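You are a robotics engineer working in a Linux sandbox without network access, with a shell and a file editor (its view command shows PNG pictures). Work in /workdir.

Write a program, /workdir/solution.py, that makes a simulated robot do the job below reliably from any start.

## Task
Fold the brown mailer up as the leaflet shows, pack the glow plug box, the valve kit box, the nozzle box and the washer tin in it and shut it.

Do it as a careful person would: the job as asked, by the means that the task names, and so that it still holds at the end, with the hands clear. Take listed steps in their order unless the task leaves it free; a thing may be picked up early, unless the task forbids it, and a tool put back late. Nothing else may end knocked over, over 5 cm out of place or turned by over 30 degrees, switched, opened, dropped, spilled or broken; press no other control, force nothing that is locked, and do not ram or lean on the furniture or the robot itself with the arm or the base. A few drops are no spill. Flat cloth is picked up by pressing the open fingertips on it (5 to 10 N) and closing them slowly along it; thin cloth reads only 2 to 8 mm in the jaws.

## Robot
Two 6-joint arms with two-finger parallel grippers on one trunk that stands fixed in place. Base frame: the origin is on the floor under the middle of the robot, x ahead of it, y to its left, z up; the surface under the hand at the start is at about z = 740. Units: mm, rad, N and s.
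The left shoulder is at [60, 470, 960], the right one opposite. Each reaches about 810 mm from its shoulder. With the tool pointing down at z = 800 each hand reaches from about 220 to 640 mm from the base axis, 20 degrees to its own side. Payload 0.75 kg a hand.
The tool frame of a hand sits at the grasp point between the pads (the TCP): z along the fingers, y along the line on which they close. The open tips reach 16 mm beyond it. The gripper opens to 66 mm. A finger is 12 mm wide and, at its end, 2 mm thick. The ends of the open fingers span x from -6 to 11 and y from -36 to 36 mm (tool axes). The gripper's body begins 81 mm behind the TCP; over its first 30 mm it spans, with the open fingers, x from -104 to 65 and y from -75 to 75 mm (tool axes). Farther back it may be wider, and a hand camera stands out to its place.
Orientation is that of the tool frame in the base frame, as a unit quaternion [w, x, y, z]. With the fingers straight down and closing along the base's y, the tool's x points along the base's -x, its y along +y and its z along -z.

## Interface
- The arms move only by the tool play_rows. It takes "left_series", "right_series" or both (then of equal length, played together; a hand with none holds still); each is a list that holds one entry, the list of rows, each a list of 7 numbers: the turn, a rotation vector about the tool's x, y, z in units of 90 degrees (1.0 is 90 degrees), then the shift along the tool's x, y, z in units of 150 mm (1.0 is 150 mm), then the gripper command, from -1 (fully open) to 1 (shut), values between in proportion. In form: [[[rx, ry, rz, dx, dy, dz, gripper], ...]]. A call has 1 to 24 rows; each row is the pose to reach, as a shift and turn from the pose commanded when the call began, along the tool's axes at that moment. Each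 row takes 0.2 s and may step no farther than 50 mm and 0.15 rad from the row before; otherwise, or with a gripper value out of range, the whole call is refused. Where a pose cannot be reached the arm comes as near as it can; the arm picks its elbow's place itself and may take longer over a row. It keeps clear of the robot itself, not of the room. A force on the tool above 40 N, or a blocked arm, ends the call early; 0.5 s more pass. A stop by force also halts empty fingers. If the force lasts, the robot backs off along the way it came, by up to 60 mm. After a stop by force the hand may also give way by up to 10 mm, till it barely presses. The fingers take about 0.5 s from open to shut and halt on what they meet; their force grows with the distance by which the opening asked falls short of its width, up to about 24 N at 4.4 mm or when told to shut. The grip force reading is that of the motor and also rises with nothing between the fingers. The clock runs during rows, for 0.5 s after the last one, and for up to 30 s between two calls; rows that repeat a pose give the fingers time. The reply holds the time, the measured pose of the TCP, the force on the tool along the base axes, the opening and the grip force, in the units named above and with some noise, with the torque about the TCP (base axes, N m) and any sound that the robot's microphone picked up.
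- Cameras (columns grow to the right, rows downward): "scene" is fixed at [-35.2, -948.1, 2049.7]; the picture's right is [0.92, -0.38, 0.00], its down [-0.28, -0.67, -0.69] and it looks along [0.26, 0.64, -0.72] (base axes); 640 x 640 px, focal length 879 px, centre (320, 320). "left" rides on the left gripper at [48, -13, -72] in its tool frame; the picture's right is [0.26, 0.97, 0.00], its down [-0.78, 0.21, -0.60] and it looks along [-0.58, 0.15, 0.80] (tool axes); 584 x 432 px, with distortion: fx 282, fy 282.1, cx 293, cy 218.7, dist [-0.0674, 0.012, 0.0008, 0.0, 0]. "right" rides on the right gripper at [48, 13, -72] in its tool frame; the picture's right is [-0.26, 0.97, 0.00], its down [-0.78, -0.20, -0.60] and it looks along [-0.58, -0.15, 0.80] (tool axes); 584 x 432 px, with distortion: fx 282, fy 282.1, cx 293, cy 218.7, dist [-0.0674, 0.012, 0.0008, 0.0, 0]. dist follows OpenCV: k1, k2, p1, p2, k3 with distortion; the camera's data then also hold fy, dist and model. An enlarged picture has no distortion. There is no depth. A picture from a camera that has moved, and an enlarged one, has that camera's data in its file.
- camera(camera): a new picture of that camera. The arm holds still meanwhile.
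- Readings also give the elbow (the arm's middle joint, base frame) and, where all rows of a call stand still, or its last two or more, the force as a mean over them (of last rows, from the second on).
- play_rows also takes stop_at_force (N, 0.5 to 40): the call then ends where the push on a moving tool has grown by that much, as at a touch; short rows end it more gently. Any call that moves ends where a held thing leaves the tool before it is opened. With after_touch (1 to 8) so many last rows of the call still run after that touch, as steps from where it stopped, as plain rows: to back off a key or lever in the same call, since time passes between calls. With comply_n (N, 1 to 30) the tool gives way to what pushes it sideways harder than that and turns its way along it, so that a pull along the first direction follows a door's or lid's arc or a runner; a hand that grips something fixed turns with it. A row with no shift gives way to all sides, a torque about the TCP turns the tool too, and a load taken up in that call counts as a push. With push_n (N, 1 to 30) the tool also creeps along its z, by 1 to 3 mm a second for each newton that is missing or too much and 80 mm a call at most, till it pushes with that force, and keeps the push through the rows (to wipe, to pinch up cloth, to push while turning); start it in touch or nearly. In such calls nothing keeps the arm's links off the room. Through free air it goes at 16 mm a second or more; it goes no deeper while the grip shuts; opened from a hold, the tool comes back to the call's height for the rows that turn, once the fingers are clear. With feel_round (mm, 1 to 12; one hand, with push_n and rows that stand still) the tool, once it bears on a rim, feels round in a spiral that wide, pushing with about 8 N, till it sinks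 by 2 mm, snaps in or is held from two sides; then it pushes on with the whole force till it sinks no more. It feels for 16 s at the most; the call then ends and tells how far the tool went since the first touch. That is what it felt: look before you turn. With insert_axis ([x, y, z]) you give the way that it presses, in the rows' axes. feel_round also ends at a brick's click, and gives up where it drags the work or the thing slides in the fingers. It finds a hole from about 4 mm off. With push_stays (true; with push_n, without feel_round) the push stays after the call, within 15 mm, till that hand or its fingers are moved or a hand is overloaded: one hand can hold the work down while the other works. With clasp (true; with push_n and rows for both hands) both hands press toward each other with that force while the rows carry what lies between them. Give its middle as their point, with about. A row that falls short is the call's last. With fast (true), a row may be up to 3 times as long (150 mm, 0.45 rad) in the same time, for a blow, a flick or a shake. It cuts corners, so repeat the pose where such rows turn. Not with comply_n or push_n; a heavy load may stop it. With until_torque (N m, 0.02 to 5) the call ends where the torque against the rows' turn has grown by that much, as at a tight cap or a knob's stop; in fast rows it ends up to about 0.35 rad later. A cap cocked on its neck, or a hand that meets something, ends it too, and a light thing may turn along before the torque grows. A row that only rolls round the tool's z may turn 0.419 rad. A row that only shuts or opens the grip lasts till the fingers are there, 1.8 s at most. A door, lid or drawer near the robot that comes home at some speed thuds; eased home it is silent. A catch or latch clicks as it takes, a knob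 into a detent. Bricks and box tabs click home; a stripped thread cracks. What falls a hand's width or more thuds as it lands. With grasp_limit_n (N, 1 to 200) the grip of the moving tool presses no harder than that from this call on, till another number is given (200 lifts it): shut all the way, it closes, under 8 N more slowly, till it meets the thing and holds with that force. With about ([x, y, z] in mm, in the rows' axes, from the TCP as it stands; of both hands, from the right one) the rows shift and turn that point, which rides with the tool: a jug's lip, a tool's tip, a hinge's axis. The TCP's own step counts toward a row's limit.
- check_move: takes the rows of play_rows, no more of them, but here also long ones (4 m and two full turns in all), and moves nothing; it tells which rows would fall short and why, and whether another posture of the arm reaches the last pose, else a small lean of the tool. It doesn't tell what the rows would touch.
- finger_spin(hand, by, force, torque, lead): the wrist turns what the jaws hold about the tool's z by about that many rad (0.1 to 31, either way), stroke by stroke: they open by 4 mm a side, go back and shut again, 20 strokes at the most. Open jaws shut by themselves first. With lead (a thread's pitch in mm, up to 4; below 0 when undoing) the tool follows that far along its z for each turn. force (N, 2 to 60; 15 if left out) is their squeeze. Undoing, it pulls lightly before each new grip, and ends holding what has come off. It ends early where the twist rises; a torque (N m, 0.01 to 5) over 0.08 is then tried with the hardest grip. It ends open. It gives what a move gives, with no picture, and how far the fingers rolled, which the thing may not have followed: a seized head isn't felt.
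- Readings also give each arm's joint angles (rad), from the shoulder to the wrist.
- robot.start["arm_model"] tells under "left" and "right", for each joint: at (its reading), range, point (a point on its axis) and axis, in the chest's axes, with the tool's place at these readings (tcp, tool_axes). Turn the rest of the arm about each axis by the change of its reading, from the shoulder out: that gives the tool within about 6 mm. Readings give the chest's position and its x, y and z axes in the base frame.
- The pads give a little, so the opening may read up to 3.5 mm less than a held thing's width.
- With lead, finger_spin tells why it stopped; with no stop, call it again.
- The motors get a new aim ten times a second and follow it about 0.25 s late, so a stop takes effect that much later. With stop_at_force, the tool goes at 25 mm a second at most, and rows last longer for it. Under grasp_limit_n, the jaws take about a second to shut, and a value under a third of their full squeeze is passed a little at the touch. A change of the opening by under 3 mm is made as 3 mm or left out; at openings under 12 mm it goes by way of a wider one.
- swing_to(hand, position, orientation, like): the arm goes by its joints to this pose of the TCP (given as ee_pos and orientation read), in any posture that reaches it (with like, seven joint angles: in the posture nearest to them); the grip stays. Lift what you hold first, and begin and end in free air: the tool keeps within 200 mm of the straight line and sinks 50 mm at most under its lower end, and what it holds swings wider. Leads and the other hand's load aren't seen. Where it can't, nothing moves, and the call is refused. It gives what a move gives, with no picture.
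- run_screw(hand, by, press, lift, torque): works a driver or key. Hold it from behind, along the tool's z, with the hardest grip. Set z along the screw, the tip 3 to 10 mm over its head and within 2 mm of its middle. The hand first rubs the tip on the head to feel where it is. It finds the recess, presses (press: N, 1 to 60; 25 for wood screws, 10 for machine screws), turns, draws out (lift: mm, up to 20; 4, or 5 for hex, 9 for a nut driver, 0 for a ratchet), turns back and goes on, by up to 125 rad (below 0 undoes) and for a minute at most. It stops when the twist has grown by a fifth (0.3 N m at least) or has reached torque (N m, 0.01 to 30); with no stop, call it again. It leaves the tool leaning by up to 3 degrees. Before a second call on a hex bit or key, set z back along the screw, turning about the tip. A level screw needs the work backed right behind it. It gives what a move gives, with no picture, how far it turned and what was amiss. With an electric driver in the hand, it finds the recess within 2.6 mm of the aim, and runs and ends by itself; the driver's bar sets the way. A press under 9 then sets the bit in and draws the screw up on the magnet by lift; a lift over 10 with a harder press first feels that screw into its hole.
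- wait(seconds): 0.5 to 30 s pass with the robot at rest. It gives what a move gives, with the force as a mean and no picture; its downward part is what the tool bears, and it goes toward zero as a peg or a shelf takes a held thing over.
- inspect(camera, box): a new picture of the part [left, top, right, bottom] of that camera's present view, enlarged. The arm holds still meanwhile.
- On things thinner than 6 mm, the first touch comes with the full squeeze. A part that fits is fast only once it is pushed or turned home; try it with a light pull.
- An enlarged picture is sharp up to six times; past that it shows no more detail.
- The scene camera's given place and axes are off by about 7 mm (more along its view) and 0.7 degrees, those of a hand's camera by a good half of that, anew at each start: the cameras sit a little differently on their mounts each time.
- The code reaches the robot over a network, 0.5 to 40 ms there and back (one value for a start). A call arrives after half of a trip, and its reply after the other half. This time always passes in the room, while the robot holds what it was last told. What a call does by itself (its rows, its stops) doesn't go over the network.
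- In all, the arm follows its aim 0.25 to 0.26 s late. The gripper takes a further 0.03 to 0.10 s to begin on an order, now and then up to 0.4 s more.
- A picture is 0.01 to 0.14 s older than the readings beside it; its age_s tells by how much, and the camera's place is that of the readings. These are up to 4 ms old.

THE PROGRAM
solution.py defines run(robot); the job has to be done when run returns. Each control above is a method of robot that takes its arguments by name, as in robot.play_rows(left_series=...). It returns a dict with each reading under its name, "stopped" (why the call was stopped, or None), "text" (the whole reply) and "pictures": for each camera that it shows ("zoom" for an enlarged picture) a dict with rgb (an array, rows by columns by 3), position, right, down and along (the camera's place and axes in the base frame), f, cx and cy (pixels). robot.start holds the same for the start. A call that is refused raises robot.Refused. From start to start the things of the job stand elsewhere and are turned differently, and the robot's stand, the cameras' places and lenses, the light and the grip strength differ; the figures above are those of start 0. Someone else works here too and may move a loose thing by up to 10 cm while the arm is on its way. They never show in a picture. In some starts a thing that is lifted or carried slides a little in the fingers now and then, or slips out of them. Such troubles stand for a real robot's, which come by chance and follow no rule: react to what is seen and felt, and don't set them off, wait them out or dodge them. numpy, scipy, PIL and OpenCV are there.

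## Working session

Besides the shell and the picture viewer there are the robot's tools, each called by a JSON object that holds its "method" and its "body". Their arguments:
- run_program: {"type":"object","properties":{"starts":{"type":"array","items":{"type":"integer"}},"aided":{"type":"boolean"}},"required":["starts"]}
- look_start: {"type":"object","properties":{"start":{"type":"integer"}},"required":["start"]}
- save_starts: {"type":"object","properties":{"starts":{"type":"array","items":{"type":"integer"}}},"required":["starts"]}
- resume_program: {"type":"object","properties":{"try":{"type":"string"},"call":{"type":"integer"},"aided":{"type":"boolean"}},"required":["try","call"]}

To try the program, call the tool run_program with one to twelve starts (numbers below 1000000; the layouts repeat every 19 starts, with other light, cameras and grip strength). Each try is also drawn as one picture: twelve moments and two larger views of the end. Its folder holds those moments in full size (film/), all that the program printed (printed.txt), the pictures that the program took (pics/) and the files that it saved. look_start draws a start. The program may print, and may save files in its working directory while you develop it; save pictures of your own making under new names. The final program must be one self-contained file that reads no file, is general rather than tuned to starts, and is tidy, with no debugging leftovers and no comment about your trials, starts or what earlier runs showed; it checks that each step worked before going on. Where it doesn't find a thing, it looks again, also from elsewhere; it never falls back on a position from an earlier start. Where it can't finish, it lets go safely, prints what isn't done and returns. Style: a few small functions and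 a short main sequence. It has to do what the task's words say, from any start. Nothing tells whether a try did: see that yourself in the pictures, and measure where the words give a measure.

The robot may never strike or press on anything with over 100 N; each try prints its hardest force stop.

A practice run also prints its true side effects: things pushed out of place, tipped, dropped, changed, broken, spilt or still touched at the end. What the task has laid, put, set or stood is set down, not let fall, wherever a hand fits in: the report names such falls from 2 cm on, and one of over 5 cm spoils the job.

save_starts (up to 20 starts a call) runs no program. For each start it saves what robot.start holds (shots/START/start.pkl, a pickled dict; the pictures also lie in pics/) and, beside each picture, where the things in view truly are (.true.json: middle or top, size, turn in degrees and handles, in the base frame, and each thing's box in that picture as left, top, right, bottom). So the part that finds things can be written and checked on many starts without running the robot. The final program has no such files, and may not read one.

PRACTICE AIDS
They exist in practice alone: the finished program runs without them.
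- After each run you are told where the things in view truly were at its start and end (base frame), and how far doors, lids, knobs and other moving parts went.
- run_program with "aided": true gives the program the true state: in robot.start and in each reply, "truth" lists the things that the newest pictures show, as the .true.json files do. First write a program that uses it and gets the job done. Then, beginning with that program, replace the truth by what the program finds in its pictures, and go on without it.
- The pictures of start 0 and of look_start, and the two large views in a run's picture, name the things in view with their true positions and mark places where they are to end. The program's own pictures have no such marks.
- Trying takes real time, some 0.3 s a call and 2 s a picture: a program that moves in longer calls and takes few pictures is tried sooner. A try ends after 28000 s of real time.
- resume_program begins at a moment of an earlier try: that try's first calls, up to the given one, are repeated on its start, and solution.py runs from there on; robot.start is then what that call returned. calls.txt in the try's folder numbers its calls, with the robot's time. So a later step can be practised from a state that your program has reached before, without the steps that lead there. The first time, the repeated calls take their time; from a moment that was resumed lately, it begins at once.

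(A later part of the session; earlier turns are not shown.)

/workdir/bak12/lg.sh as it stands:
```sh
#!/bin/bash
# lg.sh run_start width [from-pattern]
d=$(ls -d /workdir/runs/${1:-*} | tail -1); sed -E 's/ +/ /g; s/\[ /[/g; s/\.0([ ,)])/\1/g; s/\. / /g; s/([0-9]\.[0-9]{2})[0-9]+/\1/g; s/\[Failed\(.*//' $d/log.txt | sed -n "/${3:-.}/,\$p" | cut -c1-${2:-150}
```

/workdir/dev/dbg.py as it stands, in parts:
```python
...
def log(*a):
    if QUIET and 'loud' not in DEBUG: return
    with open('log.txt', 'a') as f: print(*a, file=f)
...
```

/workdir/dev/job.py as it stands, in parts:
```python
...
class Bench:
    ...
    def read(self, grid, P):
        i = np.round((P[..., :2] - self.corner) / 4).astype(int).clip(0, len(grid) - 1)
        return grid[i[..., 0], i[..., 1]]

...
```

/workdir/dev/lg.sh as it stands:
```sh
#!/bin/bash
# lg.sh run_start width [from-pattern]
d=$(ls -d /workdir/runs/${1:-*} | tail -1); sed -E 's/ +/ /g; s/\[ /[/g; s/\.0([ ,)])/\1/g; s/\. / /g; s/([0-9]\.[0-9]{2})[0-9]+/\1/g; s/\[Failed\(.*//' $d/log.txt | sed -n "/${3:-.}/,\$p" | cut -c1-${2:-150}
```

```bash
cd /workdir/dev; grep -n -A14 "^def shift" /workdir/bak12/place.py; for s in 43 38 39; do echo "=== $s"; ./lg.sh 095_start$s 160 "mark s0" | grep -Ev "^(@|go| why)" | head -75; done
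```

```text
18:def shift(job, course):
19-    """Slides the mailer along a course, by its base or, to turn it or once that stands, by its front wall."""
20-    front = job.mailer.angles["front"]
21-    if front < 60 and abs(course["turn"][-1]) < 1:
22-        bear(job, job.arm, (0, 0, 3), 66, 10, UPRIGHT, (), steps(course, 20))
23-        return let_go(job, job.arm)
24-    grips = [(abs(slant) / 40 + abs(v) / 80, 28 if front < 60 else 34, v, slant) for slant in (0, -15, 15) for v in (0, -30, 30)]
25-    course = {name: (0, *values, values[-1]) for name, values in course.items()}
26-    twist(job, "front", grips, {**course, "front": np.maximum(front, [58, *[78] * (len(course["turn"]) - 2), 55])})
27-
28-
29-def rehearse(job, mailer, action, *arguments):
30-    """How hard the hardest move of an action would be with the mailer in some place."""
31-    rehearsal = Rehearsal(job, mailer); QUIET.append(1)
32-    try:
=== 43
== mark s0 33 41.4
here [373.6 2.8 740 ] 0 4.17 [4.7 4.4] []
way [408 18 740.] 10 10 0.0
there 0.5 1.20 [1.2 1.2] []
choose 0.52 [12, 120, 0]
look 0.98 101 [-0 0.9 -0 ] -0.2
 #41 x=389 y=19
 #42 x=392
look 0.14 29 [-3.3 -0.7 -1.1] -0.0
look 0.94 171 [-13.2 -4.3 -1.3] -9.6
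here [395.8 12.3 740 ] 1 4.05 [4.5 4.6] []
way [408 24 740.] 11 10 0.0
there 0.5 1.16 [1.2 1.2] []
choose 0.5 [12, 120, 0]
look 0.92 93 [-2.2 1.6 0.1] -0.4
 #52 y=25
 #53 x=395
look 0.13 33 [-1.1 -0.9 -0.3] -0.1
look 0.91 231 [-7.2 -3.4 0.4] -9.8
choose 3.82 [38, 40, -80, 16]
look 0.96 70 [-2.7 -1.7 -0 ] -0.0
 #60 y=28
edge 52.1 -8.6
look 0.94 191 [-2 -0.4 -2.2] 0.2
gauge front 1 0.6 0.0
choose 3.81 [38, 40, -80, 16]
look 0.97 70 [0 -0.8 2 ] -0.1
edge 52.7 -9.0
 #72 x=391 y=25
look 0.63 170 [-0.4 0.3 -2.1] 0.2
look 0.85 185 [-1.2 2.6 -1.1] 0.0
gauge front 2 0.9 0.0
choose 3.77 [38, 40, -80, 16]
look 0.97 73 [-1.2 -3 0.8] -0.0
edge 51.8 -9.4
look 0.6 162 [0.5 -0.5 -1.5] 0.4
look 0.93 203 [0.1 0.5 -1.2] 0.3
gauge front 2 0.9 0.0
choose 3.79 [38, 40, -80, 16]
look 0.96 73 [-1.4 -1.8 0.9] -0.2
edge 51.6 -9.4
 #94 x=387
 #97 y=22
look 0.92 227 [-1.7 -2 1.8] 0.4
gauge front 6 3.1 0.0
look 0.86 187 [-0.1 1 -3.3] -0.3
gauge front 1 0.7 0.0
choose 5.43 [50, -40, -80, 8]
look 0.98 59 [-0.6 -1.2 2.1] -0.0
edge 58.3 -2.3
look 0.93 219 [0.9 0.2 0.9] 0.3
gauge front 5 2.9 0.0
look 0.89 224 [1.4 1.6 -0.8] -0.4
gauge front 1 0.6 0.0
FAILED the front panel does not stay folded
look 0.85 186 [-0.8 -0.9 -0.1] 0.0
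here [389.9 15.2 740 ] 1 3.31 [2.9 3.8] []
way [408 24 740.] 11 10 0.0
there 0.5 1.16 [1.2 1.2] []
choose 0.49 [12, 120, 0]
look 0.89 91 [-0.8 0.5 -0.1] -0.2
 #128 x=391 y=25
look 0.11 30 [-0 -0.4 0.7] -0.4
look 0.93 229 [-13.2 -3.4 -0.1] -9.7
here [394.9 18.8 740 ] 1 3.32 [3.8 3.8] []
way [408 24 740.] 11 10 0.0
there 0.5 1.16 [1.2 1.2] []
choose 0.49 [12, 120, 0]
look 0.89 93 [-2.5 0 -0.1] -0.3
 #138 x=394
look 0.13 31 [-2 -0.9 -0.7] -0.2
look 0.89 187 [-9.5 -2.1 -0.5] -9.8
choose 3.8 [38, 40, -80, 16]
look 0.99 73 [-1.4 -1.4 -0.3] 0.1
edge 51.3 -9.0
=== 38
== mark s0 33 39.8
here [359.6 224.7 740 ] 3 inf [] 
way [396 192 740.] 8 5 0.0
there 0 0.27 [0.3 0.3] 
choose 0.02 [0, 150, 0]
look 0.84 81 [1.8 -1.6 -1.8] 0.0
 #40 x=404 y=193 yaw=7
look 0.88 205 [-0.8 2.4 0.5] -1.6
here [396.7 192.7 740 ] 7 -0.21 [0.3 0.3] 
choose 0.29 [50, -40, 90, 0]
look 0.98 98 [-0.4 -2.4 -0.3] -0.2
edge 63.5 0.8
 #51 FW=20 x=412 z=746 tilt=4
 #52 x=401 z=829 tilt=30
 #53 x=426 y=277 z=963 yaw=187 tilt=60
look 0 0 [-0 -0 0.3] -0.0
look 0.01 3 [-101.8 69 -0.2] -51.9
gauge front 38 6 20.3
 #55 RWT=3 ROW=5 x=363 y=348 z=923 yaw=249 tilt=86
look 0 0 [-0 0 0.3] 0.0
look 0.03 7 [-155.7 6.6 -0.4] -31.4
gauge front 41 6 20.3
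 #57 LOW=2 ROW=-7 x=290 y=245 z=811 yaw=128 tilt=23
look 0 0 [0.1 -0 0.3] 0.0
look 0.13 18 [-184.3 135.6 -0.7] -39.0
gauge front 26 6 20.2
 #59 L=2
look 0.01 5 [1.9 -0.1 0.6] 0.2
look 0.01 1 [-151.7 121.2 -0.8] 14.7
gauge front 18 6 20.2
look 0.01 2 [0.9 -0.2 0.5] 0.1
look 0.05 17 [-182.5 95.2 -0.7] 23.0
gauge front 41 4.9 20.2
FAILED the mailer could not be made out
look 0.01 3 [0.5 0.2 0.3] -0.2
look 0.1 28 [-190.4 79.2 -1 ] 19.3
gauge front 49 6 20.3
look 0 0 [0.1 -0 0.3] 0.0
look 0.01 1 [-189.8 98 -1 ] 13.9
gauge front 47 6 20.3
look 0.02 6 [1.7 -1.3 0.5] -0.1
look 0.05 9 [-182.6 75.5 -0.3] 3.3
gauge front 42 6 20.3
look 0.01 5 [1.7 -0.3 0.7] 0.2
look 0.08 11 [-176.7 15.6 -0.3] 37.6
gauge front 62 5.3 20.3
look 0 1 [-0 -0.1 0.3] -0.0
look 0.18 52 [-178.1 90.6 -0.7] 21.1
gauge front 35 6 20.3
FAILED the mailer could not be made out
look 0.01 3 [-0.4 2.2 0.6] 0.0
look 0.07 20 [-188.3 80.3 -1 ] 18.7
gauge front 52 6 20.3
 #81 x=293
look 0 1 [0.1 0.8 0.4] 0.0
look 0.01 1 [-186.4 99.2 -0.9] 13.8
gauge front 47 6 20.3
look 0.02 6 [1.4 1.9 0.5] 0.1
look 0.01 1 [-149.4 121.4 -0.7] 16.2
gauge front 18 5.9 20.3
look 0 0 [-0 -0.5 0.3] -0.0
look 0.09 24 [-222.7 88.8 -1.3] 5.9
gauge front 42 6 20.3
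look 0.02 2 [0.8 0.3 0.5] 0.1
look 0.1 16 [-196.6 137.4 -0.7] -5.5
gauge front 0 6 20.3
FAILED the mailer could not be made out
=== 39
== mark s0 33 39.8
here [417.8 157.9 740 ] 27 0.24 [0.7 0.7] []
choose 0.73 [50, 40, 90, 0]
look 0.97 62 [-0.2 1.6 0.4] -0.0
edge 58.9 -0.4
 #41 FW=4
look 0.96 181 [-0.1 -3.4 -1.8] 0.2
gauge front 5 0.7 3.5
choose 1.06 [50, 40, 90, 0]
look 0.97 61 [0.3 4.7 1.5] -0.3
edge 61.2 -0.6
 #52 FW=24
look 0.98 229 [3.2 -1.7 -0.5] 0.3
gauge front 22 0.7 24.0
choose 1.14 [50, 40, 90, 0]
look 0.95 60 [-1.7 1 0.8] -0.2
 #60 y=158
edge 53.4 -2.4
 #63 FW=37
 #64 FW=29 y=161
look 0.97 225 [4.9 1.1 -0.9] 0.7
gauge front 27 0.6 28.6
choose 1.1 [50, 40, 90, 0]
look 0.9 57 [-1.6 0.5 0.8] -0.2
edge 52.3 -4.2
 #72 FW=34
 #74 FW=38
 #75 FW=31 x=402 y=164
look 0.97 224 [5.1 0.9 -0.9] 0.7
gauge front 30 0.6 30.9
== mark s1 77 137.2
here [424.4 166.6 740 ] 28 0.32 [0.8 0.3] []
choose 0.82 [42, -120, 0]
look 0.88 125 [-0.7 0.5 2.2] -0.3
thread 3.46 [(1.1, 28, 152, -163), (1.1, 28, 152, -163), (0.6, 40, 152, -178), (0.2, 50, 152, 167), (0, 50, 152, 167), (0, 50, 152, 167), (0, 50, 152, 167), (0,
thread 3.02 [(1, 28, 172, -163), (0.9, 40, 172, -178), (0.5, 40, 172, -178), (0.2, 40, 172, -178), (0, 40, 172, -178), (0, 40, 172, -178), (0, 40, 172, -178), (
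look 0.87 151 [1.4 0.5 -2.7] -0.1
 #91 RIW=13 RWT=13 ROW=2 FW=58 x=410 y=149 z=812 tilt=28
 #92 RIW=11 x=413 y=153 z=805 tilt=25
 #94 RIW=5 RWT=4 FW=53 y=166 z=769 tilt=11
 #95 RIW=0 RWT=-0 ROW=0 FW=39 z=742 tilt=0
look 0.46 170 [11 -2.8 1.3] -1.8
look 0.95 244 [10.8 -2.4 2 ] -1.9
gauge front 37 1.1 39.3
thread 2.49 [(1, 40, 154, -176), (0.7, 40, 154, -176), (0.4, 50, 154, 169), (0, 50, 154, 169), (0, 50, 154, 169), (0, 50, 154, 169), (0, 50, 154, 169), (0, 50, 
thread 2.57 [(0.9, 28, 174, -161), (0.7, 40, 174, -176), (0.4, 40, 174, -176), (0.1, 40, 174, -176), (0, 40, 174, -176), (0, 40, 174, -176), (0, 40, 174, -176),
look 0.87 123 [-1.1 3.1 -1.6] -1.0
 #103 RIW=11 RWT=12 ROW=2 FW=60 x=420 y=156 z=806 tilt=26
 #104 x=423 yaw=23
 #105 RIW=6 RWT=4 ROW=-0 FW=54 y=170 z=766 tilt=9
 #106 RIW=3 RWT=2 ROW=1 FW=39 z=757 tilt=6
 #107 LOW=2
look 0.15 53 [1.5 -2.5 0.1] 0.1
look 0.39 76 [1.9 1.8 0.9] 0.2
gauge front 41 2.1 39.3
look 0.08 27 [3 -4.6 0.6] -0.2
look 0.29 77 [11 -1 1.3] -2.9
gauge front 35 5.8 39.3
look 0.13 34 [-4.2 -2.3 1.5] 0.3
look 0.26 54 [3.6 -2.2 1.9] -0.1
gauge front 46 2.8 39.3
look 0.05 24 [3 -3.7 1 ] -0.3
look 0.4 85 [10.1 -1.6 1.5] -2.6
gauge front 44 1.2 39.3
look 0.13 61 [0.5 -2 0.9] -0.3
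look 0.57 110 [16.4 -0.3 1.6] -5.4
gauge front 35 1 39.3
thread 2.53 [(1, 40, 161, -169), (0.9, 40, 161, -169), (0.3, 50, 161, 176), (0, 50, 161, 176), (0, 50, 161, 176), (0, 50, 161, 176), (0, 50, 161, 176), (0, 50, 
thread 2.55 [(1.2, 40, -179, 176), (0.7, 40, -179, 176), (0.4, 40, -179, 176), (0.1, 40, -179, 176), (0, 40, -179, 176), (0, 40, -179, 176), (0, 40, -179, 176),
look 0.32 52 [-0.6 3.1 -0.2] 0.5
 #121 RIW=11 RWT=11 LOW=1 FW=62 x=442 y=162 z=804 yaw=18 tilt=25
 #122 x=449 yaw=16
 #123 RIW=5 RWT=2 ROW=-1 FW=51 x=446 y=174 z=760 tilt=7
 #124 ROW=1 FW=39
look 0.04 14 [-1.9 -1.4 -0.8] -0.5
```

```bash
cd /workdir/dev; cat > lv.py <<'E'
import glob,re,sys
for d in sorted(glob.glob('/workdir/runs/'+sys.argv[1]+'*')):
    L=open(d+'/log.txt').read().split('\n'); out=[]; ch=''
    for i,l in enumerate(L):
        if l.startswith('choose'): ch=re.sub(r'[ ]','',l.split('[')[-1][:-1])
        if l.startswith('edge'):
            g=next((x for x in L[i:] if x.startswith('gauge')),'g ? ? ? ?').split()
            out.append('%s(%s) e%s>%s'%(''.join(w[0] for w in g[1:-3])+g[-4][-1],ch,l.split()[1],g[-1]))
    print(d[-2:],' | '.join(out))
E
python3 lv.py 095; ls /workdir/runs/095_start38/ | head -30; sed -n 44,56p /workdir/runs/095_start38/calls.txt | cut -c1-200; cat pm.py; ls /workdir/runs/095_start38/pics | grep png | sed -n 18,28p
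```

```text
34 ft(50,40,90,0) e59.5>23.5 | ft(50,40,90,0) e54.2>35.2
35 ft(50,-40,-90,0) e58.8>23.6 | ft(50,-40,-90,0) e54.0>28.9 | ft(50,-40,-90,0) e50.3>35.2 | beL(44,7,90,0) e63.6>23.3 | beL(44,7,90,0) e58.1>36.1 | iL(50,-4,90,0) e59.2>25.2 | iR(50,-4,-90,8) e59.2>5.7 | iR(50,-4,-90,8) e59.9>24.4 | iR(50,0,-90,8) e56.6>30.4
36 ft(50,40,90,0) e60.8>11.9 | ft(50,40,90,0) e60.5>29.6 | ft(50,40,90,0) e54.4>30.7
37 ft(50,40,90,0) e60.1>17.6 | ft(50,40,90,0) e57.7>32.1 | beL(50,7,-90,0) e59.3>27.2 | beL(50,7,-90,0) e55.0>42.3 | iL(50,-4,-80,0) e59.7>24.7 | iL(44,-4,-90,0) e53.4>24.4 | iR(50,-4,-90,8) e58.1>15.7 | iR(50,-4,-90,8) e57.3>31.3
38 ft(50,-40,90,0) e63.5>20.3
39 ft(50,40,90,0) e58.9>3.5 | ft(50,40,90,0) e61.2>24.0 | ft(50,40,90,0) e53.4>28.6 | ft(50,40,90,0) e52.3>30.9
40 ft(50,-40,90,0) e59.8>7.7 | ft(50,-40,-100,-16) e63.9>14.6 | ft(50,-40,90,0) e58.5>32.1 | beL(50,7,90,0) e60.9>26.6 | beL(50,7,90,0) e54.7>40.9 | iL(50,-4,90,-8) e59.8>21.2 | iL(44,-4,-90,0) e56.1>20.6 | iL(50,4,90,0) e56.4>22.1 | iR(50,-4,-90,8) e59.5>13.9 | iR(50,-4,-90,8) e59.2>30.1
43 ft(38,40,-80,16) e52.1>0.0 | ft(38,40,-80,16) e52.7>0.0 | ft(38,40,-80,16) e51.8>0.0 | ft(38,40,-80,16) e51.6>0.0 | ft(50,-40,-80,8) e58.3>0.0 | ft(38,40,-80,16) e51.3>0.0 | ??(38,40,-80,16) e52.1>?
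44 ft(50,-40,90,0) e58.9>8.7 | ft(50,-40,90,0) e60.3>27.7 | ft(50,-40,90,0) e52.9>29.3 | ft(50,-40,90,0) e50.5>33.9 | beL(50,7,90,0) e61.3>26.2 | beL(50,7,90,0) e52.2>41.3 | iL(50,4,90,0) e60.3>19.6 | iL(50,4,90,0) e54.6>21.2 | iR(50,-4,-90,8) e59.2>15.8 | iR(50,-4,-90,8) e61.0>33.3
47 ft(50,-40,90,0) e58.9>9.4 | ft(50,40,-90,0) e59.4>29.0 | ft(50,40,-90,0) e51.8>32.2 | beL(50,7,-90,0) e58.7>27.8 | beL(50,7,-90,0) e55.9>42.0 | iL(38,0,-90,0) e59.8>9.7 | iL(44,-4,-90,0) e57.8>26.1 | iR(50,-4,-90,8) e58.0>25.4 | iR(50,-4,-90,8) e53.6>26.5 | iR(50,-4,-90,8) e52.4>27.7
50 ft(50,40,90,0) e59.5>23.6 | ft(50,40,90,0) e55.3>26.1 | ft(50,40,90,0) e52.5>31.1
51 ft(50,40,90,0) e59.6>9.2 | ft(50,40,90,0) e60.5>27.9 | ft(50,40,90,0) e53.9>31.8 | beL(44,7,-90,0) e60.1>23.3 | beL(44,7,-90,0) e55.4>36.0 | iL(44,-4,-90,0) e58.7>15.5 | iL(44,-4,-90,0) e57.9>20.8
calls.txt
film
film.png
log.txt
mark_33.json
mark_35.json
mark_41.json
mark_43.json
mark_52.json
mark_54.json
mark_56.json
mark_58.json
mark_60.json
mark_63.json
mark_66.json
mark_68.json
mark_70.json
mark_72.json
mark_74.json
mark_76.json
mark_78.json
mark_80.json
mark_82.json
mark_84.json
mark_86.json
mark_88.json
mark_s0.json
ov_005.jpg
ov_007.jpg
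ov_009.jpg
44 64.9 s play_rows
45 64.9 s camera
46 65.7 s play_rows
47 67.7 s play_rows
48 68.8 s play_rows
49 71.5 s play_rows
50 77.3 s play_rows
51 81.0 s play_rows
52 82.8 s play_rows
53 87.8 s play_rows
54 87.8 s camera
55 93.3 s play_rows
56 93.4 s camera
import sys,glob,cv2,numpy as np
d=sorted(glob.glob('/workdir/runs/'+(sys.argv[1] if sys.argv[1]!='last' else '')+'*'))[-1]
fs=sorted(glob.glob(d+'/pics/*.png')); cols=int(sys.argv[2]); s=float(sys.argv[3])
if len(sys.argv)>4: fs=[fs[int(i)] for i in sys.argv[4].split(',')] if sys.argv[4][-1].isdigit() else [f for f in fs if sys.argv[4] in f]
ims=[cv2.putText(cv2.resize(cv2.imread(f),(int(584*s),int((584 if 'zoom' in fs[0] else 432)*s)),interpolation=cv2.INTER_AREA),f.split('/')[-1][:-4],(3,14),0,.5,(0,255,255)) for f in fs]
while len(ims)%cols: ims.append(ims[0]*0)
cv2.imwrite('/workdir/pics/m.png',np.vstack([np.hstack(ims[i:i+cols]) for i in range(0,len(ims),cols)])); print(len(fs))
037_left.png
044_left.png
052_left.png
054_left.png
066_left.png
070_left.png
073_left.png
075_left.png
079_left.png
086_left.png
088_left.png
```

```bash
cd /workdir/dev; python3 pm.py 095_start38 3 0.7 18,19,20; for s in 50 51 40; do echo "=== $s"; done; ./lg.sh 095_start50 160 "mark s1" | grep -Ev "^(@|go| why|thread)" | head -50
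```

```text
3
=== 50
=== 51
=== 40
== mark s1 66 111.4
here [480.7 337.5 740 ] -61 inf [] 
way [408 282 740.] -36 25 0.0
there 0 1.02 [1 0.5] 
choose 0.01 [0, 0, 180]
look 0.94 76 [1.1 -0 0.8] 0.1
 #75 x=430 y=292 yaw=-53
 #76 x=426
look 0.05 17 [0.1 -0.4 1 ] 0.1
look 0.96 222 [10.9 15.4 0.9] -16.5
gauge front 30 0.7 31.2
here [426.4 287 740 ] -53 5.08 [5.6 0.3] 
way [408 282 740.] -38 15 0.0
there 0 1.11 [1.1 0.5] 
choose 0 [0, 0, 180]
look 0.88 69 [1 -0.3 -0.8] 0.1
 #85 x=422 y=288 yaw=-51
 #86 x=419 y=285
look 0.08 18 [-1 -2.2 1 ] -0.5
look 0.98 228 [7.8 8.4 0.7] -13.1
gauge front 30 0.7 31.2
choose 5.65 [30, -45, 0]
look 0.91 112 [-1.9 -1.1 -0.1] -0.1
look 0.78 118 [1.3 3.5 -0.1] -0.2
 #99 FW=69 ROW=2 RWT=8 RIW=7 x=440 y=259 z=784 yaw=-60 tilt=17 nox=357 noy=-13 vax=472 vay=-27 glx=535 gly=-60 way=-95
 #100 y=255 yaw=-62 noy=-16 vay=-30 gly=-62 way=-98
 #101 FW=42 RLW=-6 ROW=0 RWT=2 RIW=2 x=447 y=258 z=753 tilt=5
 #102 FW=39 RLW=-1 ROW=-1 RWT=0 L=2 BW=3 z=742 tilt=0
look 0.17 29 [-1.1 2.2 -0.6] 0.4
look 0.86 148 [39.4 0.3 0.3] -11.3
gauge front 38 1.5 39.2
look 0.35 76 [1.2 2.6 -1 ] -0.3
 #110 FW=68 ROW=2 RWT=8 RIW=7 BW=-1 x=460 y=232 z=786 yaw=-71 tilt=18 nox=350 noy=-39 vax=458 vay=-50 glx=530 gly=-73 wax=401 way=-117
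 #111 y=227 z=789 yaw=-73 noy=-44 vax=454 vay=-56 gly=-76 way=-122
 #112 FW=48 ROW=-0 RWT=4 RIW=5 BW=3 x=468 z=763 tilt=8
 #113 FW=39 RWT=0 RIW=1 L=4 BW=6 z=742 tilt=0
look 0.1 21 [2.7 -0.8 0.3] -0.1
look 0.79 133 [37.3 7.8 0.7] -11.4
gauge front 40 2 39.2
look 0.43 44 [-2.1 0.5 -1.8] -0.2
 #121 FW=66 RLW=2 ROW=2 RWT=9 RIW=8 BW=2 x=474 y=202 z=791 yaw=-82 tilt=20 nox=346 noy=-51 vax=448 vay=-62 glx=527 gly=-79 way=-128
 #122 y=198 yaw=-84
 #123 FW=50 ROW=-2 RWT=4 RIW=6 BW=4 x=482 z=766 tilt=8
 #124 FW=39 RWT=1 RIW=2 BW=6 z=744 tilt=0
look 0.1 19 [0.6 -0.9 -0.7] 0.0
look 0.85 183 [33.1 3.9 0.2] -10.8
gauge front 37 0.8 39.2
look 0.29 34 [-0.6 0.3 -2.1] -0.1
 #130 FW=68 ROW=2 RWT=9 RIW=10 BW=1 y=168 z=794 yaw=265 tilt=20
 #131 y=165
```

View /workdir/pics/m.png

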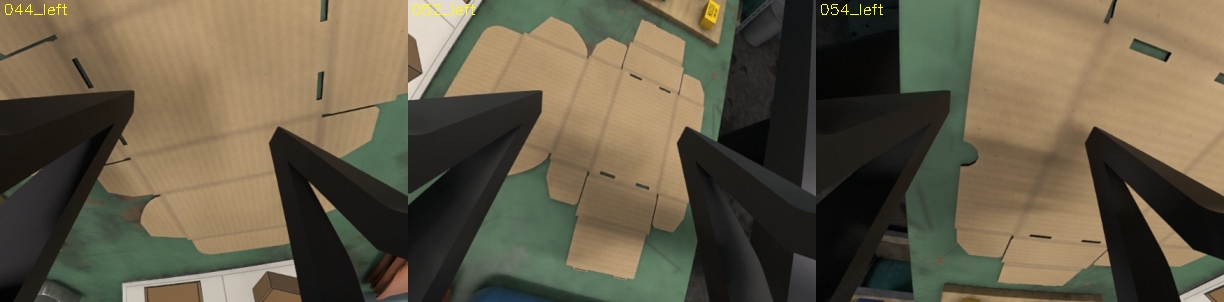

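```bash
cd /workdir/dev; python3 pm.py 095_start38 2 1 21,22; grep -n "TXT" /workdir/runs/095_start38/log.txt | head; ./lg.sh 095_start51 170 "mark s4" | grep -Ev "^(@|go| why|thread|way|there)" | head -90
```

```text
2
== mark s4 217 579.5
here [354.6 279.4 740 ] 11 inf [0.5 1 ] 
choose 0.42 [34, 0, 0, -1]
look 0.98 52 [-0.3 3.6 0.6] 0.5
 #228 x=352 yaw=13
gripped 2.0
 #229 x=388 yaw=-7
 #230 FW=82 x=406 y=291 yaw=-17
look 0.77 172 [0.1 -2.4 -0.4] 0.3
here [406.3 283.1 740 ] -18 1.79 [1.1 0.4 0.2 0.2 2.3 0.2 0.5 2 ] 
choose 1.06 [42, -120, 0]
look 0.88 137 [4.7 -0.7 -0.7] 0.3
look 0.57 36 [-2.1 -1.1 0.5] -0.0
 #246 LBE=150 BW=70
 #247 LBE=161
 #249 LBE=93
look 0.76 192 [-2.5 2.2 -0.6] -0.3
gauge back earL 90 0.8 92.7
look 0.65 176 [1.4 0.3 2.7] 0.6
 #258 LFE=105
 #259 LFE=155 FW=78
 #261 LFE=88
look 0.87 206 [-0.6 -1.4 -2.5] -0.6
gauge front earL 90 1.1 88.5
choose 0.01 [37, 8, 8, 1]
look 0.95 58 [0.8 -0.7 0.8] -0.3
 #268 LOW=5 LWT=6 LIW=47
 #269 LWT=8 LIW=55
gripped 2.0
 #270 LOW=34 LIW=52 ROW=2 z=745 tilt=2
 #271 LOW=85 LWT=3 LIW=31
 #272 LOW=91 LFE=92
 #274 LOW=47 LWT=1 LFE=88 ROW=-0 z=742 tilt=0
choose 1.05 [-11, 20, 8, 1]
look 0.87 149 [0.8 0.8 1.3] 0.7
 #279 LOW=55
 #280 LOW=63 LWT=-1 LIW=9
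gripped 2.2
 #281 LOW=54 LWT=33
 #282 LOW=32 LWT=82
 #283 LOW=54 LWT=63
 #284 LOW=58 LWT=59
 #286 LOW=46 LWT=43 LIW=17
look 0.68 174 [-1.8 1.1 -1.3] -0.4
 #292 FW=93 x=411
 #293 yaw=-19
 #294 FW=85
look 0.73 91 [6.5 -0.1 -1.2] -1.1
 #300 LLW=-9 L=7
 #302 LLW=-1 L=1
choose 2.14 [30, -12, -1]
look 0.74 126 [0.5 -0 2.6] 0.2
 TXT 307 801.6 ['stopped in row 24 (left hand): the held thing left the tool; the commanded pose is now the measured one'] stopped in row 24 (left hand): the held thing l
 #307 LOW=90 LWT=62 LIW=102
 #310 LBE=90 LIW=116
stroke 90.4 64.2 115.6 tab 86.5 3.5 ears 90 90 807.2 tips [-31.8 98.9 27.1] [-31.5 86.3 23.9] err [-1.7 3 -3.5] F [-2.5 4 15 ] T [-13.5 -1 -0.8] op 13 31.1
 #311 LWT=71 LIW=109 yaw=-17
stroke 90.5 71 109.1 tab 86.5 2.7 ears 90 90 812.4 tips [-33.2 97.5 25.9] [-32.8 84.7 22.7] err [-3 1.5 -4.7] F [-4.2 2.4 13.9] T [-14.5 -0.3 0.2] op 13.2 31.4
stroke 90.5 72.2 107.9 tab 86.4 2.6 ears 90 90 817.8 tips [-32.6 97.6 26.3] [-32.2 84.6 23 ] err [-2.4 1.5 -4.4] F [-5.2 2.2 13.1] T [-9.1 -4.2 1 ] op 13.4 29.2
 #313 x=408
stroke 90.5 70.8 109.3 tab 86.5 2.7 ears 90 90 823.5 tips [-32.6 97.9 26.2] [-32.2 85 22.9] err [-2.4 1.8 -4.5] F [-4.9 3.5 14.8] T [-10.2 -5.2 -0.3] op 13.4 29.7
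stroke 90.5 72.6 107.6 tab 86.5 2.5 ears 90 90 828.8 tips [-34 97.2 25.5] [-33.5 84.4 22.3] err [-3.8 1.2 -5.1] F [-5.5 2.9 13 ] T [-13.9 -5.9 0.3] op 13.2 31.1
 #315 y=288
 #316 LWT=62 LIW=90 y=297 yaw=-20
free 87.9 61.7 89.5 tab 58.8 12.4 ears 89 89 831 tips [-29.7 109.2 31.8] [-29.5 70.3 21.5] err [0.4 0 -2.4] F [1 0.7 -0.6] T [0.4 1.2 0.4] op 40.3 0.1
 #317 LOW=52 LWT=44 LIW=65
FAILED the side wall's tabs did not click home
 #320 BW=79
 #323 LBE=86
look 0.78 194 [-6.6 7.8 -1.1] -1.1
gauge front 86 0.5 84.8
gauge back 79 0.5 78.8
gauge lid 0 0.7 0.4
gauge front earL 92 6 88.5
gauge back earL 93 6 86.3
gauge outerL 49 0.9 51.6
gauge topL 50 4.5 43.7
gauge innerL 55 3.9 65.4
look 0.7 168 [-1.3 0.7 -0.6] -0.4
look 0.69 166 [-1.4 0.9 -0.5] -0.4
gauge front earL 91 5 88.5
gauge back earL 92 2.3 86.3
gauge topL 54 4.1 43.7
gauge innerL 58 3.5 65.4
look 0.92 269 [3.1 -0.6 -0.3] 0.2
gauge front earL 91 6 88.5
gauge topL 53 4.1 43.7
gauge innerL 56 3.7 65.4
look 0.81 304 [-2 2 -0.6] 0.1
gauge front earL 90 1.7 88.5
```

View /workdir/pics/m.png

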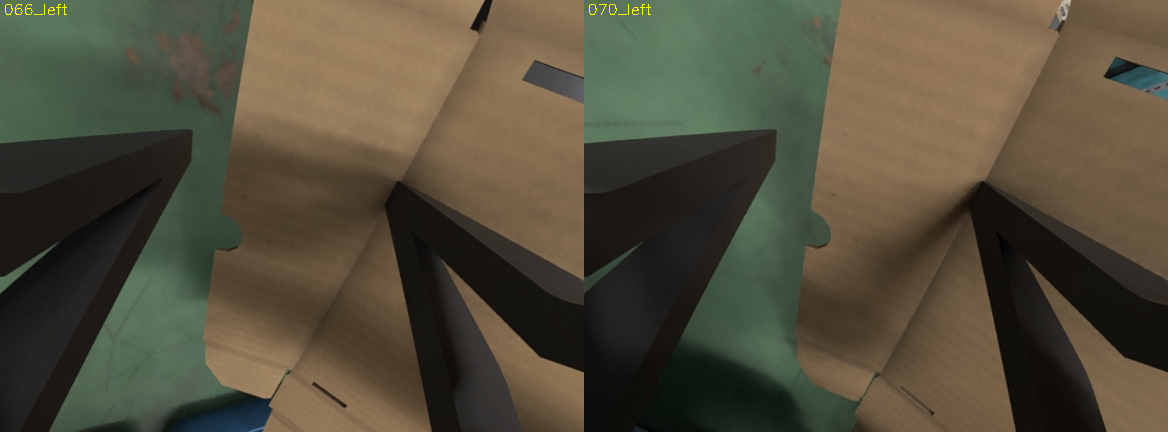

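```bash
cd /workdir/dev; for s in 35 37 40 44 47 51; do echo "=== $s"; ./lg.sh 095_start$s 220 "mark s4" | grep -E -B0 "^(stroke|free|FAILED|choose [0-9.]+ \[-?[0-9]+, -?[0-9]+, -?1\])|click" | sed -E 's/ears [0-9]+ [0-9]+ [0-9.]+ tips//; s/ T \[.*\] op/ op/' | cut -c1-140; done
```

```text
=== 35
choose 1.38 [15, -24, -1]
--
stroke 90.5 75.8 104.5 tab 86.5 2.2  [-13 98 30.7] [-12.6 85.5 27.6] err [2.2 2.2 0.2] F [-5.3 4.4 19.7] op 12.9 28.3
 TXT 269 677.8 ['heard: click, click'] None
--
stroke 90.5 79.5 100.9 tab 86.5 1.7  [-15.2 98.3 28 ] [-14.9 85.4 24.7] err [0 2.3 -2.6] F [-1.7 3.4 15.6] op 13.3 28.2
--
stroke 90.4 78.8 101.6 tab 86.5 1.8  [-15.7 98.5 27.9] [-15.3 85.6 24.8] err [-0.4 2.5 -2.6] F [-3.3 3.7 15.9] op 13.3 28.2
--
free 89.6 77.9 101.2 tab 85.2 2  [-13.9 111.7 34.3] [-13.3 73 23.9] err [1.6 2.7 0.3] F [2.7 1.2 2.1] op 40 0.1
--
choose 1 [-15, 17, 1]
--
choose 0.45 [-15, 6, -1]
--
 TXT 436 1079.5 ['heard: click, click'] None
--
stroke 90.4 80.1 100.3 tab 86.5 1.7  [-18.1 -98.4 31.6] [-18.2 -85.9 28.3] err [-3.2 -2.6 1 ] F [7.2 -7.6 19.8] op 12.9 26.8
stroke 90.4 79.4 101 tab 86.5 1.7  [-14.8 -101.1 27.3] [-14.9 -87.8 23.8] err [0.1 -4.9 -3.4] F [8.9 -8.3 16.5] op 13.7 28.2
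--
free 89.6 78.5 100.6 tab 85.2 2  [-14.1 -108.9 32.6] [-14.1 -70.7 22.1] err [0.8 -0.3 -1.5] F [2.2 -1.9 -0.3] op 39.6 0.1
--
choose 0.5 [15, 0, -1]
--
choose 0.3 [0, 0, 1]
=== 37
choose 2.22 [30, -18, -1]
--
 TXT 282 735.8 ['heard: click, click'] None
--
stroke 90.5 80.6 99.8 tab 86.5 1.6  [-27.1 97.9 31.9] [-26.7 85 28.6] err [3.1 1.9 1.2] F [1.6 3 18.1] op 13.3 32.9
--
stroke 90.5 83.4 97.1 tab 86.6 1.3  [-31.4 98.1 28.2] [-30.8 85.2 25.1] err [-1.1 2 -2.4] F [-1.2 5.6 17.4] op 13.3 32.6
--
free 89.5 82.6 96.6 tab 85.2 1.5  [-29.6 112.8 34.3] [-28.9 74.4 24.1] err [0.7 4 0.2] F [4.3 2.4 3.7] op 39.8 0.1
--
choose 0.91 [-15, 17, 1]
--
choose 0.41 [-15, 6, -1]
--
stroke 90.4 69.1 110.9 tab 86.5 3  [-16.3 -95.9 30.4] [-16.3 -83.4 27.2] err [-1.3 -0 -0.2] F [5.8 -4.1 19.2] op 12.9 32.9
 TXT 437 1115.9 ['heard: click, click'] None
--
stroke 90.5 81.5 98.9 tab 86.5 1.5  [-15.4 -98.4 27.2] [-15.5 -85.5 23.9] err [-0.4 -2.4 -3.4] F [6.5 -7.8 13.5] op 13.3 32.5
stroke 90.4 83.4 97.1 tab 86.6 1.3  [-14.9 -97.8 28.4] [-15.1 -84.9 25.1] err [-0 -1.8 -2.2] F [7.4 -7 16.6] op 13.3 33.6
--
free 89.6 83 96.2 tab 85.2 1.4  [-15.5 -108.9 33.3] [-15.7 -70.1 22.8] err [-0.6 0.2 -0.9] F [-1.4 -0 0.1] op 40.2 0.0
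--
choose 0.78 [15, 0, -1]
--
choose 0.14 [0, 0, 1]
=== 40
choose 2.55 [-30, -24, 1]
--
FAILED the left hand cannot reach [519 280 768.]
--
choose 1.95 [15, -24, -1]
--
 TXT 358 901.1 ['heard: click, click'] None
--
stroke 90.5 79.7 100.7 tab 86.5 1.7  [-14.3 97 30.5] [-13.9 84.5 27.4] err [1 1.2 -0.1] F [1.3 2.3 17.5] op 12.9 31.5
--
stroke 90.4 81.9 98.5 tab 86.5 1.4  [-17 97.5 27.1] [-16.5 84.6 23.9] err [-1.7 1.5 -3.5] F [2.5 1.9 17.2] op 13.3 32.4
--
free 89.6 81.4 97.8 tab 85.3 1.6  [-15.1 110 33.2] [-14.7 72.2 23.2] err [0.3 1.6 -0.7] F [2.8 1.3 3 ] op 39.1 0.1
--
choose 0.85 [-15, 17, 1]
--
choose 0.31 [0, 12, -1]
--
 TXT 511 1310.9 ['heard: click, click'] None
--
stroke 90.4 79.7 100.6 tab 86.4 1.7  [-2.3 -96.6 31.6] [-2.3 -83.7 28.3] err [-2.4 -0.6 1 ] F [7.7 -7.1 18.8] op 13.3 32.2
stroke 90.5 81.8 98.7 tab 86.6 1.4  [0.4 -98.5 27.6] [0.4 -85.3 24.2] err [0.3 -2.3 -3.1] F [7.7 -8.5 16.2] op 13.6 32.0
--
free 89.6 81.8 97.5 tab 85.4 1.6  [-0.3 -108.1 33.6] [-0.5 -68.9 23.1] err [-0.5 1.1 -0.6] F [-4.1 2.4 -0.7] op 40.5 0.0
--
choose 0.44 [15, 0, 1]
--
choose 0.11 [0, 0, -1]
--
FAILED the flap did not go in behind the front wall
--
FAILED there is no place where the hands can do it
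--
FAILED there is no place where the hands can do it
=== 44
choose 2.82 [30, -12, -1]
--
stroke 90.5 78.5 101.9 tab 86.5 1.8  [-28.6 96.9 29.9] [-28.3 84.4 26.8] err [1.6 1.1 -0.7] F [-4.3 3.2 19.8] op 12.9 33.4
 TXT 298 754.8 ['heard: click, click'] None
--
stroke 90.5 83.4 97.1 tab 86.6 1.3  [-31.8 97.5 27 ] [-31.4 84.7 23.8] err [-1.6 1.6 -3.6] F [-6.5 1.7 17.3] op 13.2 33.3
stroke 90.5 83.8 96.7 tab 86.6 1.2  [-30.5 98.1 28.1] [-30.2 85.3 25 ] err [-0.3 2.2 -2.5] F [-4.3 3.1 16.8] op 13.2 33.1
--
free 89.5 82.9 96.3 tab 85.2 1.4  [-29.2 109 33.2] [-28.9 70.2 22.7] err [1 0.2 -1.1] F [0.4 0.5 -0.5] op 40.2 0.1
--
choose 1.25 [-15, 33, 1]
--
choose 0.4 [-15, 6, -1]
--
 TXT 453 1143.3 ['heard: click, click'] None
--
stroke 90.4 80.2 100.2 tab 86.5 1.6  [-18.1 -100.3 31 ] [-18.3 -88 27.8] err [-3.3 -4.7 0.4] F [8.6 -8.8 20.9] op 12.7 32.0
stroke 90.5 82.3 98.1 tab 86.5 1.4  [-16.4 -100.5 27 ] [-16.5 -87.5 23.6] err [-1.5 -4.5 -3.8] F [7.7 -7.2 15.2] op 13.4 33.3
--
free 89.6 81.9 97.3 tab 85.2 1.5  [-13.2 -110 32.2] [-13.3 -70.9 21.6] err [1.6 -1.1 -2.2] F [2.2 -1.8 -1.3] op 40.5 0.0
--
choose 0.5 [15, 0, -1]
--
FAILED the mailer is not where it was
--
FAILED the mailer is not where it was
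--
choose 0.2 [0, 0, -1]
=== 47
choose 1.52 [15, -24, -1]
--
stroke 90.4 74.6 105.7 tab 86.6 2.3  [-14.1 98.6 28.9] [-13.6 85.9 25.9] err [1.1 2.8 -1.7] F [-1.3 3.6 13.5] op 13 31.9
 TXT 252 607.9 ['heard: click, click'] None
--
stroke 90.5 83.3 97.2 tab 86.6 1.3  [-15.8 97.9 26.7] [-15.3 85 23.7] err [-0.6 2 -3.9] F [-1.1 2.7 15.4] op 13.2 30.9
stroke 90.4 84.1 96.3 tab 86.5 1.2  [-17.5 98.1 27 ] [-17 85.3 23.9] err [-2.3 2.2 -3.6] F [-6 2.8 17.8] op 13.2 31.0
--
free 89.5 82.8 96.4 tab 85.2 1.5  [-13.8 109.8 33.9] [-13.3 71 23.5] err [1.2 1.1 -0.5] F [-2.3 1.5 3.3] op 40.2 0.0
--
choose 0.87 [-15, 17, 1]
--
choose 0.3 [0, 12, -1]
--
 TXT 416 1002.2 ['heard: click, click'] None
--
stroke 90.4 79.9 100.5 tab 86.5 1.7  [-2.1 -98.5 31 ] [-2.2 -86.2 27.8] err [-2.1 -2.9 0.2] F [8.9 -8 18.4] op 12.7 30.7
--
stroke 90.5 82.6 97.9 tab 86.6 1.3  [-0.1 -99.7 26.3] [-0.1 -86.7 22.9] err [-0.1 -3.7 -4.5] F [8.9 -8.8 16.7] op 13.4 31.0
free 89.6 81.9 97.4 tab 85.3 1.5  [0.9 -109.8 32.3] [1 -70.8 21.5] err [1.1 -0.9 -2.5] F [0.4 -0.6 -2 ] op 40.5 0.0
--
choose 0.5 [15, 0, -1]
--
choose 0.13 [0, 0, 1]
=== 51
choose 2.14 [30, -12, -1]
--
stroke 90.4 64.2 115.6 tab 86.5 3.5  [-31.8 98.9 27.1] [-31.5 86.3 23.9] err [-1.7 3 -3.5] F [-2.5 4 15 ] op 13 31.1
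--
stroke 90.5 71 109.1 tab 86.5 2.7  [-33.2 97.5 25.9] [-32.8 84.7 22.7] err [-3 1.5 -4.7] F [-4.2 2.4 13.9] op 13.2 31.4
stroke 90.5 72.2 107.9 tab 86.4 2.6  [-32.6 97.6 26.3] [-32.2 84.6 23 ] err [-2.4 1.5 -4.4] F [-5.2 2.2 13.1] op 13.4 29.2
--
stroke 90.5 70.8 109.3 tab 86.5 2.7  [-32.6 97.9 26.2] [-32.2 85 22.9] err [-2.4 1.8 -4.5] F [-4.9 3.5 14.8] op 13.4 29.7
stroke 90.5 72.6 107.6 tab 86.5 2.5  [-34 97.2 25.5] [-33.5 84.4 22.3] err [-3.8 1.2 -5.1] F [-5.5 2.9 13 ] op 13.2 31.1
--
free 87.9 61.7 89.5 tab 58.8 12.4  [-29.7 109.2 31.8] [-29.5 70.3 21.5] err [0.4 0 -2.4] F [1 0.7 -0.6] op 40.3 0.1
--
FAILED the side wall's tabs did not click home
--
choose 2.32 [30, -18, -1]
--
stroke 90.4 63.3 116.5 tab 86.5 3.6  [-31.5 97.1 27.3] [-31 84.5 24.1] err [-1.2 1.2 -3.4] F [2.4 1.5 15.1] op 13 31.1
--
stroke 90.5 67.9 112.1 tab 86.5 3.1  [-32.7 97 26.4] [-32.3 84.2 23.2] err [-2.5 1 -4.2] F [1.7 1.7 14.9] op 13.2 30.7
stroke 90.5 70.4 109.7 tab 86.5 2.8  [-32.2 97.5 26.9] [-31.8 84.7 23.7] err [-2 1.5 -3.7] F [1.5 2.7 11.1] op 13.2 29.7
--
stroke 90.5 72.3 107.9 tab 86.5 2.6  [-32.8 97.2 26.3] [-32.3 84.6 23.2] err [-2.5 1.3 -4.3] F [0.5 3.1 14 ] op 13 31.1
--
stroke 90.5 71.6 108.6 tab 86.6 2.7  [-33.9 97.1 26.1] [-33.4 84.1 22.8] err [-3.6 1 -4.6] F [3.7 2.1 14.2] op 13.4 30.7
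--
free 87.9 60.6 91.2 tab 59.4 12.2  [-33 108.6 31.4] [-32.8 70 21.1] err [-2.9 -0.4 -2.8] F [0.9 0.1 0.4] op 40 0.4
--
FAILED the side wall's tabs did not click home
--
choose 2.31 [30, -18, -1]
--
stroke 90.4 61.7 117.9 tab 86.4 3.8  [-30.7 96 28.7] [-30.2 83.4 25.5] err [-0.5 0.1 -1.9] F [1.5 1.7 16.2] op 13 30.8
--
stroke 90.5 67.1 112.8 tab 86.4 3.2  [-33.7 97 25.9] [-33.2 84 22.6] err [-3.4 0.9 -4.8] F [1.3 1.1 14.5] op 13.4 30.7
--
stroke 90.5 69.9 110.2 tab 86.5 2.8  [-32.5 97.8 27 ] [-31.9 85 23.9] err [-2.2 1.8 -3.6] F [0.7 3.9 11.5] op 13.2 31.2
--
stroke 90.5 69.4 110.6 tab 86.4 2.9  [-34.7 96.5 26.3] [-34.2 83.7 23.1] err [-4.4 0.5 -4.3] F [-0.8 3.1 10.5] op 13.2 31.4
stroke 90.5 70.3 109.8 tab 86.5 2.8  [-33.6 96.7 26.1] [-33 83.9 22.9] err [-3.3 0.7 -4.5] F [1.7 0.7 14.1] op 13.2 30.5
--
free 88.1 60.3 92.9 tab 60.6 11.4  [-32.6 108 31.4] [-32.2 69 21.1] err [-2.4 -1.2 -2.8] F [0.9 0.3 -0.4] op 40.3 0.1
--
FAILED the side wall's tabs did not click home
```

```bash
cd /workdir/dev; ./lg.sh 095_start40 200 "mark s10" | grep -Ev "^(@|go|thread|way|there)" | head -60; for s in 35 37 40 44 47 51; do grep "== mark" /workdir/runs/095_start$s/log.txt | awk '{printf "%s:%d/%d ", $3, $4, $5}'; echo; done
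```

```text
== mark s10 649 1631.2
here [375.3 212.2 740 ] -165 0.56 [1.1 0.2] 
choose 1.06 [30, 0, -30, 1]
look 0.74 89 [0.1 -2.6 -0.5] -0.4
 #654 TF=0
gripped 1.7
 #655 BW=91 L=16 TF=23 x=358 y=215 z=745 tilt=4 nox=347 noy=263 noz=757 not=4 vax=380 vay=173 vaz=755 vat=4 glx=322 gly=206 glz=760 glt=4 wax=354 way=218 waz=756 wat=4
 #656 TF=56
 #658 L=7 TF=29 z=741 tilt=0 noz=753 not=0 vaz=752 vat=0 glz=753 glt=0 waz=752 wat=0
look 0.69 154 [1.9 -0.4 0.3] 0.4
look 0.8 174 [19.2 -0.6 0.6] 0.1
gauge flap 40 0.9 28.7
choose 0.11 [0, 0, -1]
look 0.89 119 [2.6 5.2 -1.4] 0.2
 #664 L=9
 #665 L=59 x=366 nox=356 vax=388 glx=329 wax=363
 #666 L=87 TF=21 x=407 y=225 yaw=193 nox=398 noy=274 vax=426 vay=182 glx=368 gly=218 wax=402 way=228
 #668 L=53
look 0.07 38 [-1 2.6 1.1] -0.3
look 0.38 178 [-47.8 3.6 1.6] -2.6
gauge lid 54 0.9 52.6
look 0.08 28 [0 -3.2 0.3] 0.1
look 0.34 145 [-51.2 -1.1 0.7] -2.2
gauge lid 54 1.1 52.6
look 0.06 31 [0 -3.7 1.7] -0.1
look 0.67 146 [-50.5 -2.1 3.5] -2.8
gauge lid 49 1.2 52.6
FAILED the flap did not go in behind the front wall
look 0.56 272 [0.7 4.3 -1.6] -0.9
look 0.67 279 [0.5 4.6 -0.5] -0.4
gauge lid 53 0.8 52.6
gauge flap 24 1.3 21.8
gauge wingL 103 5.9 90.7
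gauge wingR 93 0.6 92.7
look 0.68 203 [1.5 -0.5 -0.7] 0.3
look 0.68 203 [1.5 -0.5 -0.7] 0.4
gauge wingL 103 6 90.7
look 0.54 218 [-3.7 -4.5 -2.8] -0.1
look 0.57 238 [-4.8 -5.9 -1.3] -0.2
gauge wingL 100 6 90.7
look 0.71 299 [3.7 3.3 -0.2] 0.5
look 0.69 303 [3.7 3.2 -0.2] 0.4
gauge wingL 98 1.6 90.7
here [402.3 218.4 740 ] -167 inf [] 
FAILED there is no place where the hands can do it
look 0.7 304 [-2.2 -2.6 -5.3] 0.1
look 0.69 299 [-2.2 -2.7 -5.3] 0.1
gauge lid 54 0.4 52.6
gauge flap 23 1.3 21.8
gauge wingL 98 6 90.7
gauge wingR 95 0.9 92.7
look 0.5 144 [1.9 2.2 6.1] -0.2
look 0.53 149 [2 2.3 5.4] -0.7
gauge wingL 101 6 90.7
look 0.55 206 [5.6 5.2 5.7] -0.4
look 0.58 213 [5.7 5.7 6.2] -0.5
gauge wingL 98 6 90.7
look 0.74 250 [-4.9 -4.8 -1.1] -0.1
look 0.74 249 [-5 -4.9 -1 ] -0.1
gauge wingL 97 1.1 90.7
s0:33/42 s1:66/111 s2:83/164 s3:143/296 s4:179/434 s5:273/685 s6:319/789 s7:440/1087 s8:461/1138 s9:483/1191 s10:621/1513 s11:643/1566 
s0:33/39 s1:55/92 s2:84/183 s3:144/316 s4:190/484 s5:286/744 s6:332/849 s7:441/1123 s8:461/1170 s9:470/1194 s10:567/1424 s11:592/1483 
s0:33/39 s1:66/114 s2:103/229 s3:163/359 s4:210/500 s5:362/909 s6:408/1017 s7:515/1319 s8:535/1364 s9:542/1382 s10:649/1631 
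s0:33/40 s1:79/131 s2:97/185 s3:157/318 s4:206/490 s5:302/762 s6:348/871 s7:457/1151 s8:477/1198 s9:486/1221 s10:630/1550 s11:655/1609 
s0:33/38 s1:66/115 s2:84/171 s3:119/248 s4:158/369 s5:256/615 s6:303/724 s7:420/1010 s8:444/1067 s9:453/1092 s10:584/1404 s11:607/1456 
s0:33/32 s1:110/237 s2:135/324 s3:171/408 s4:217/579 
```

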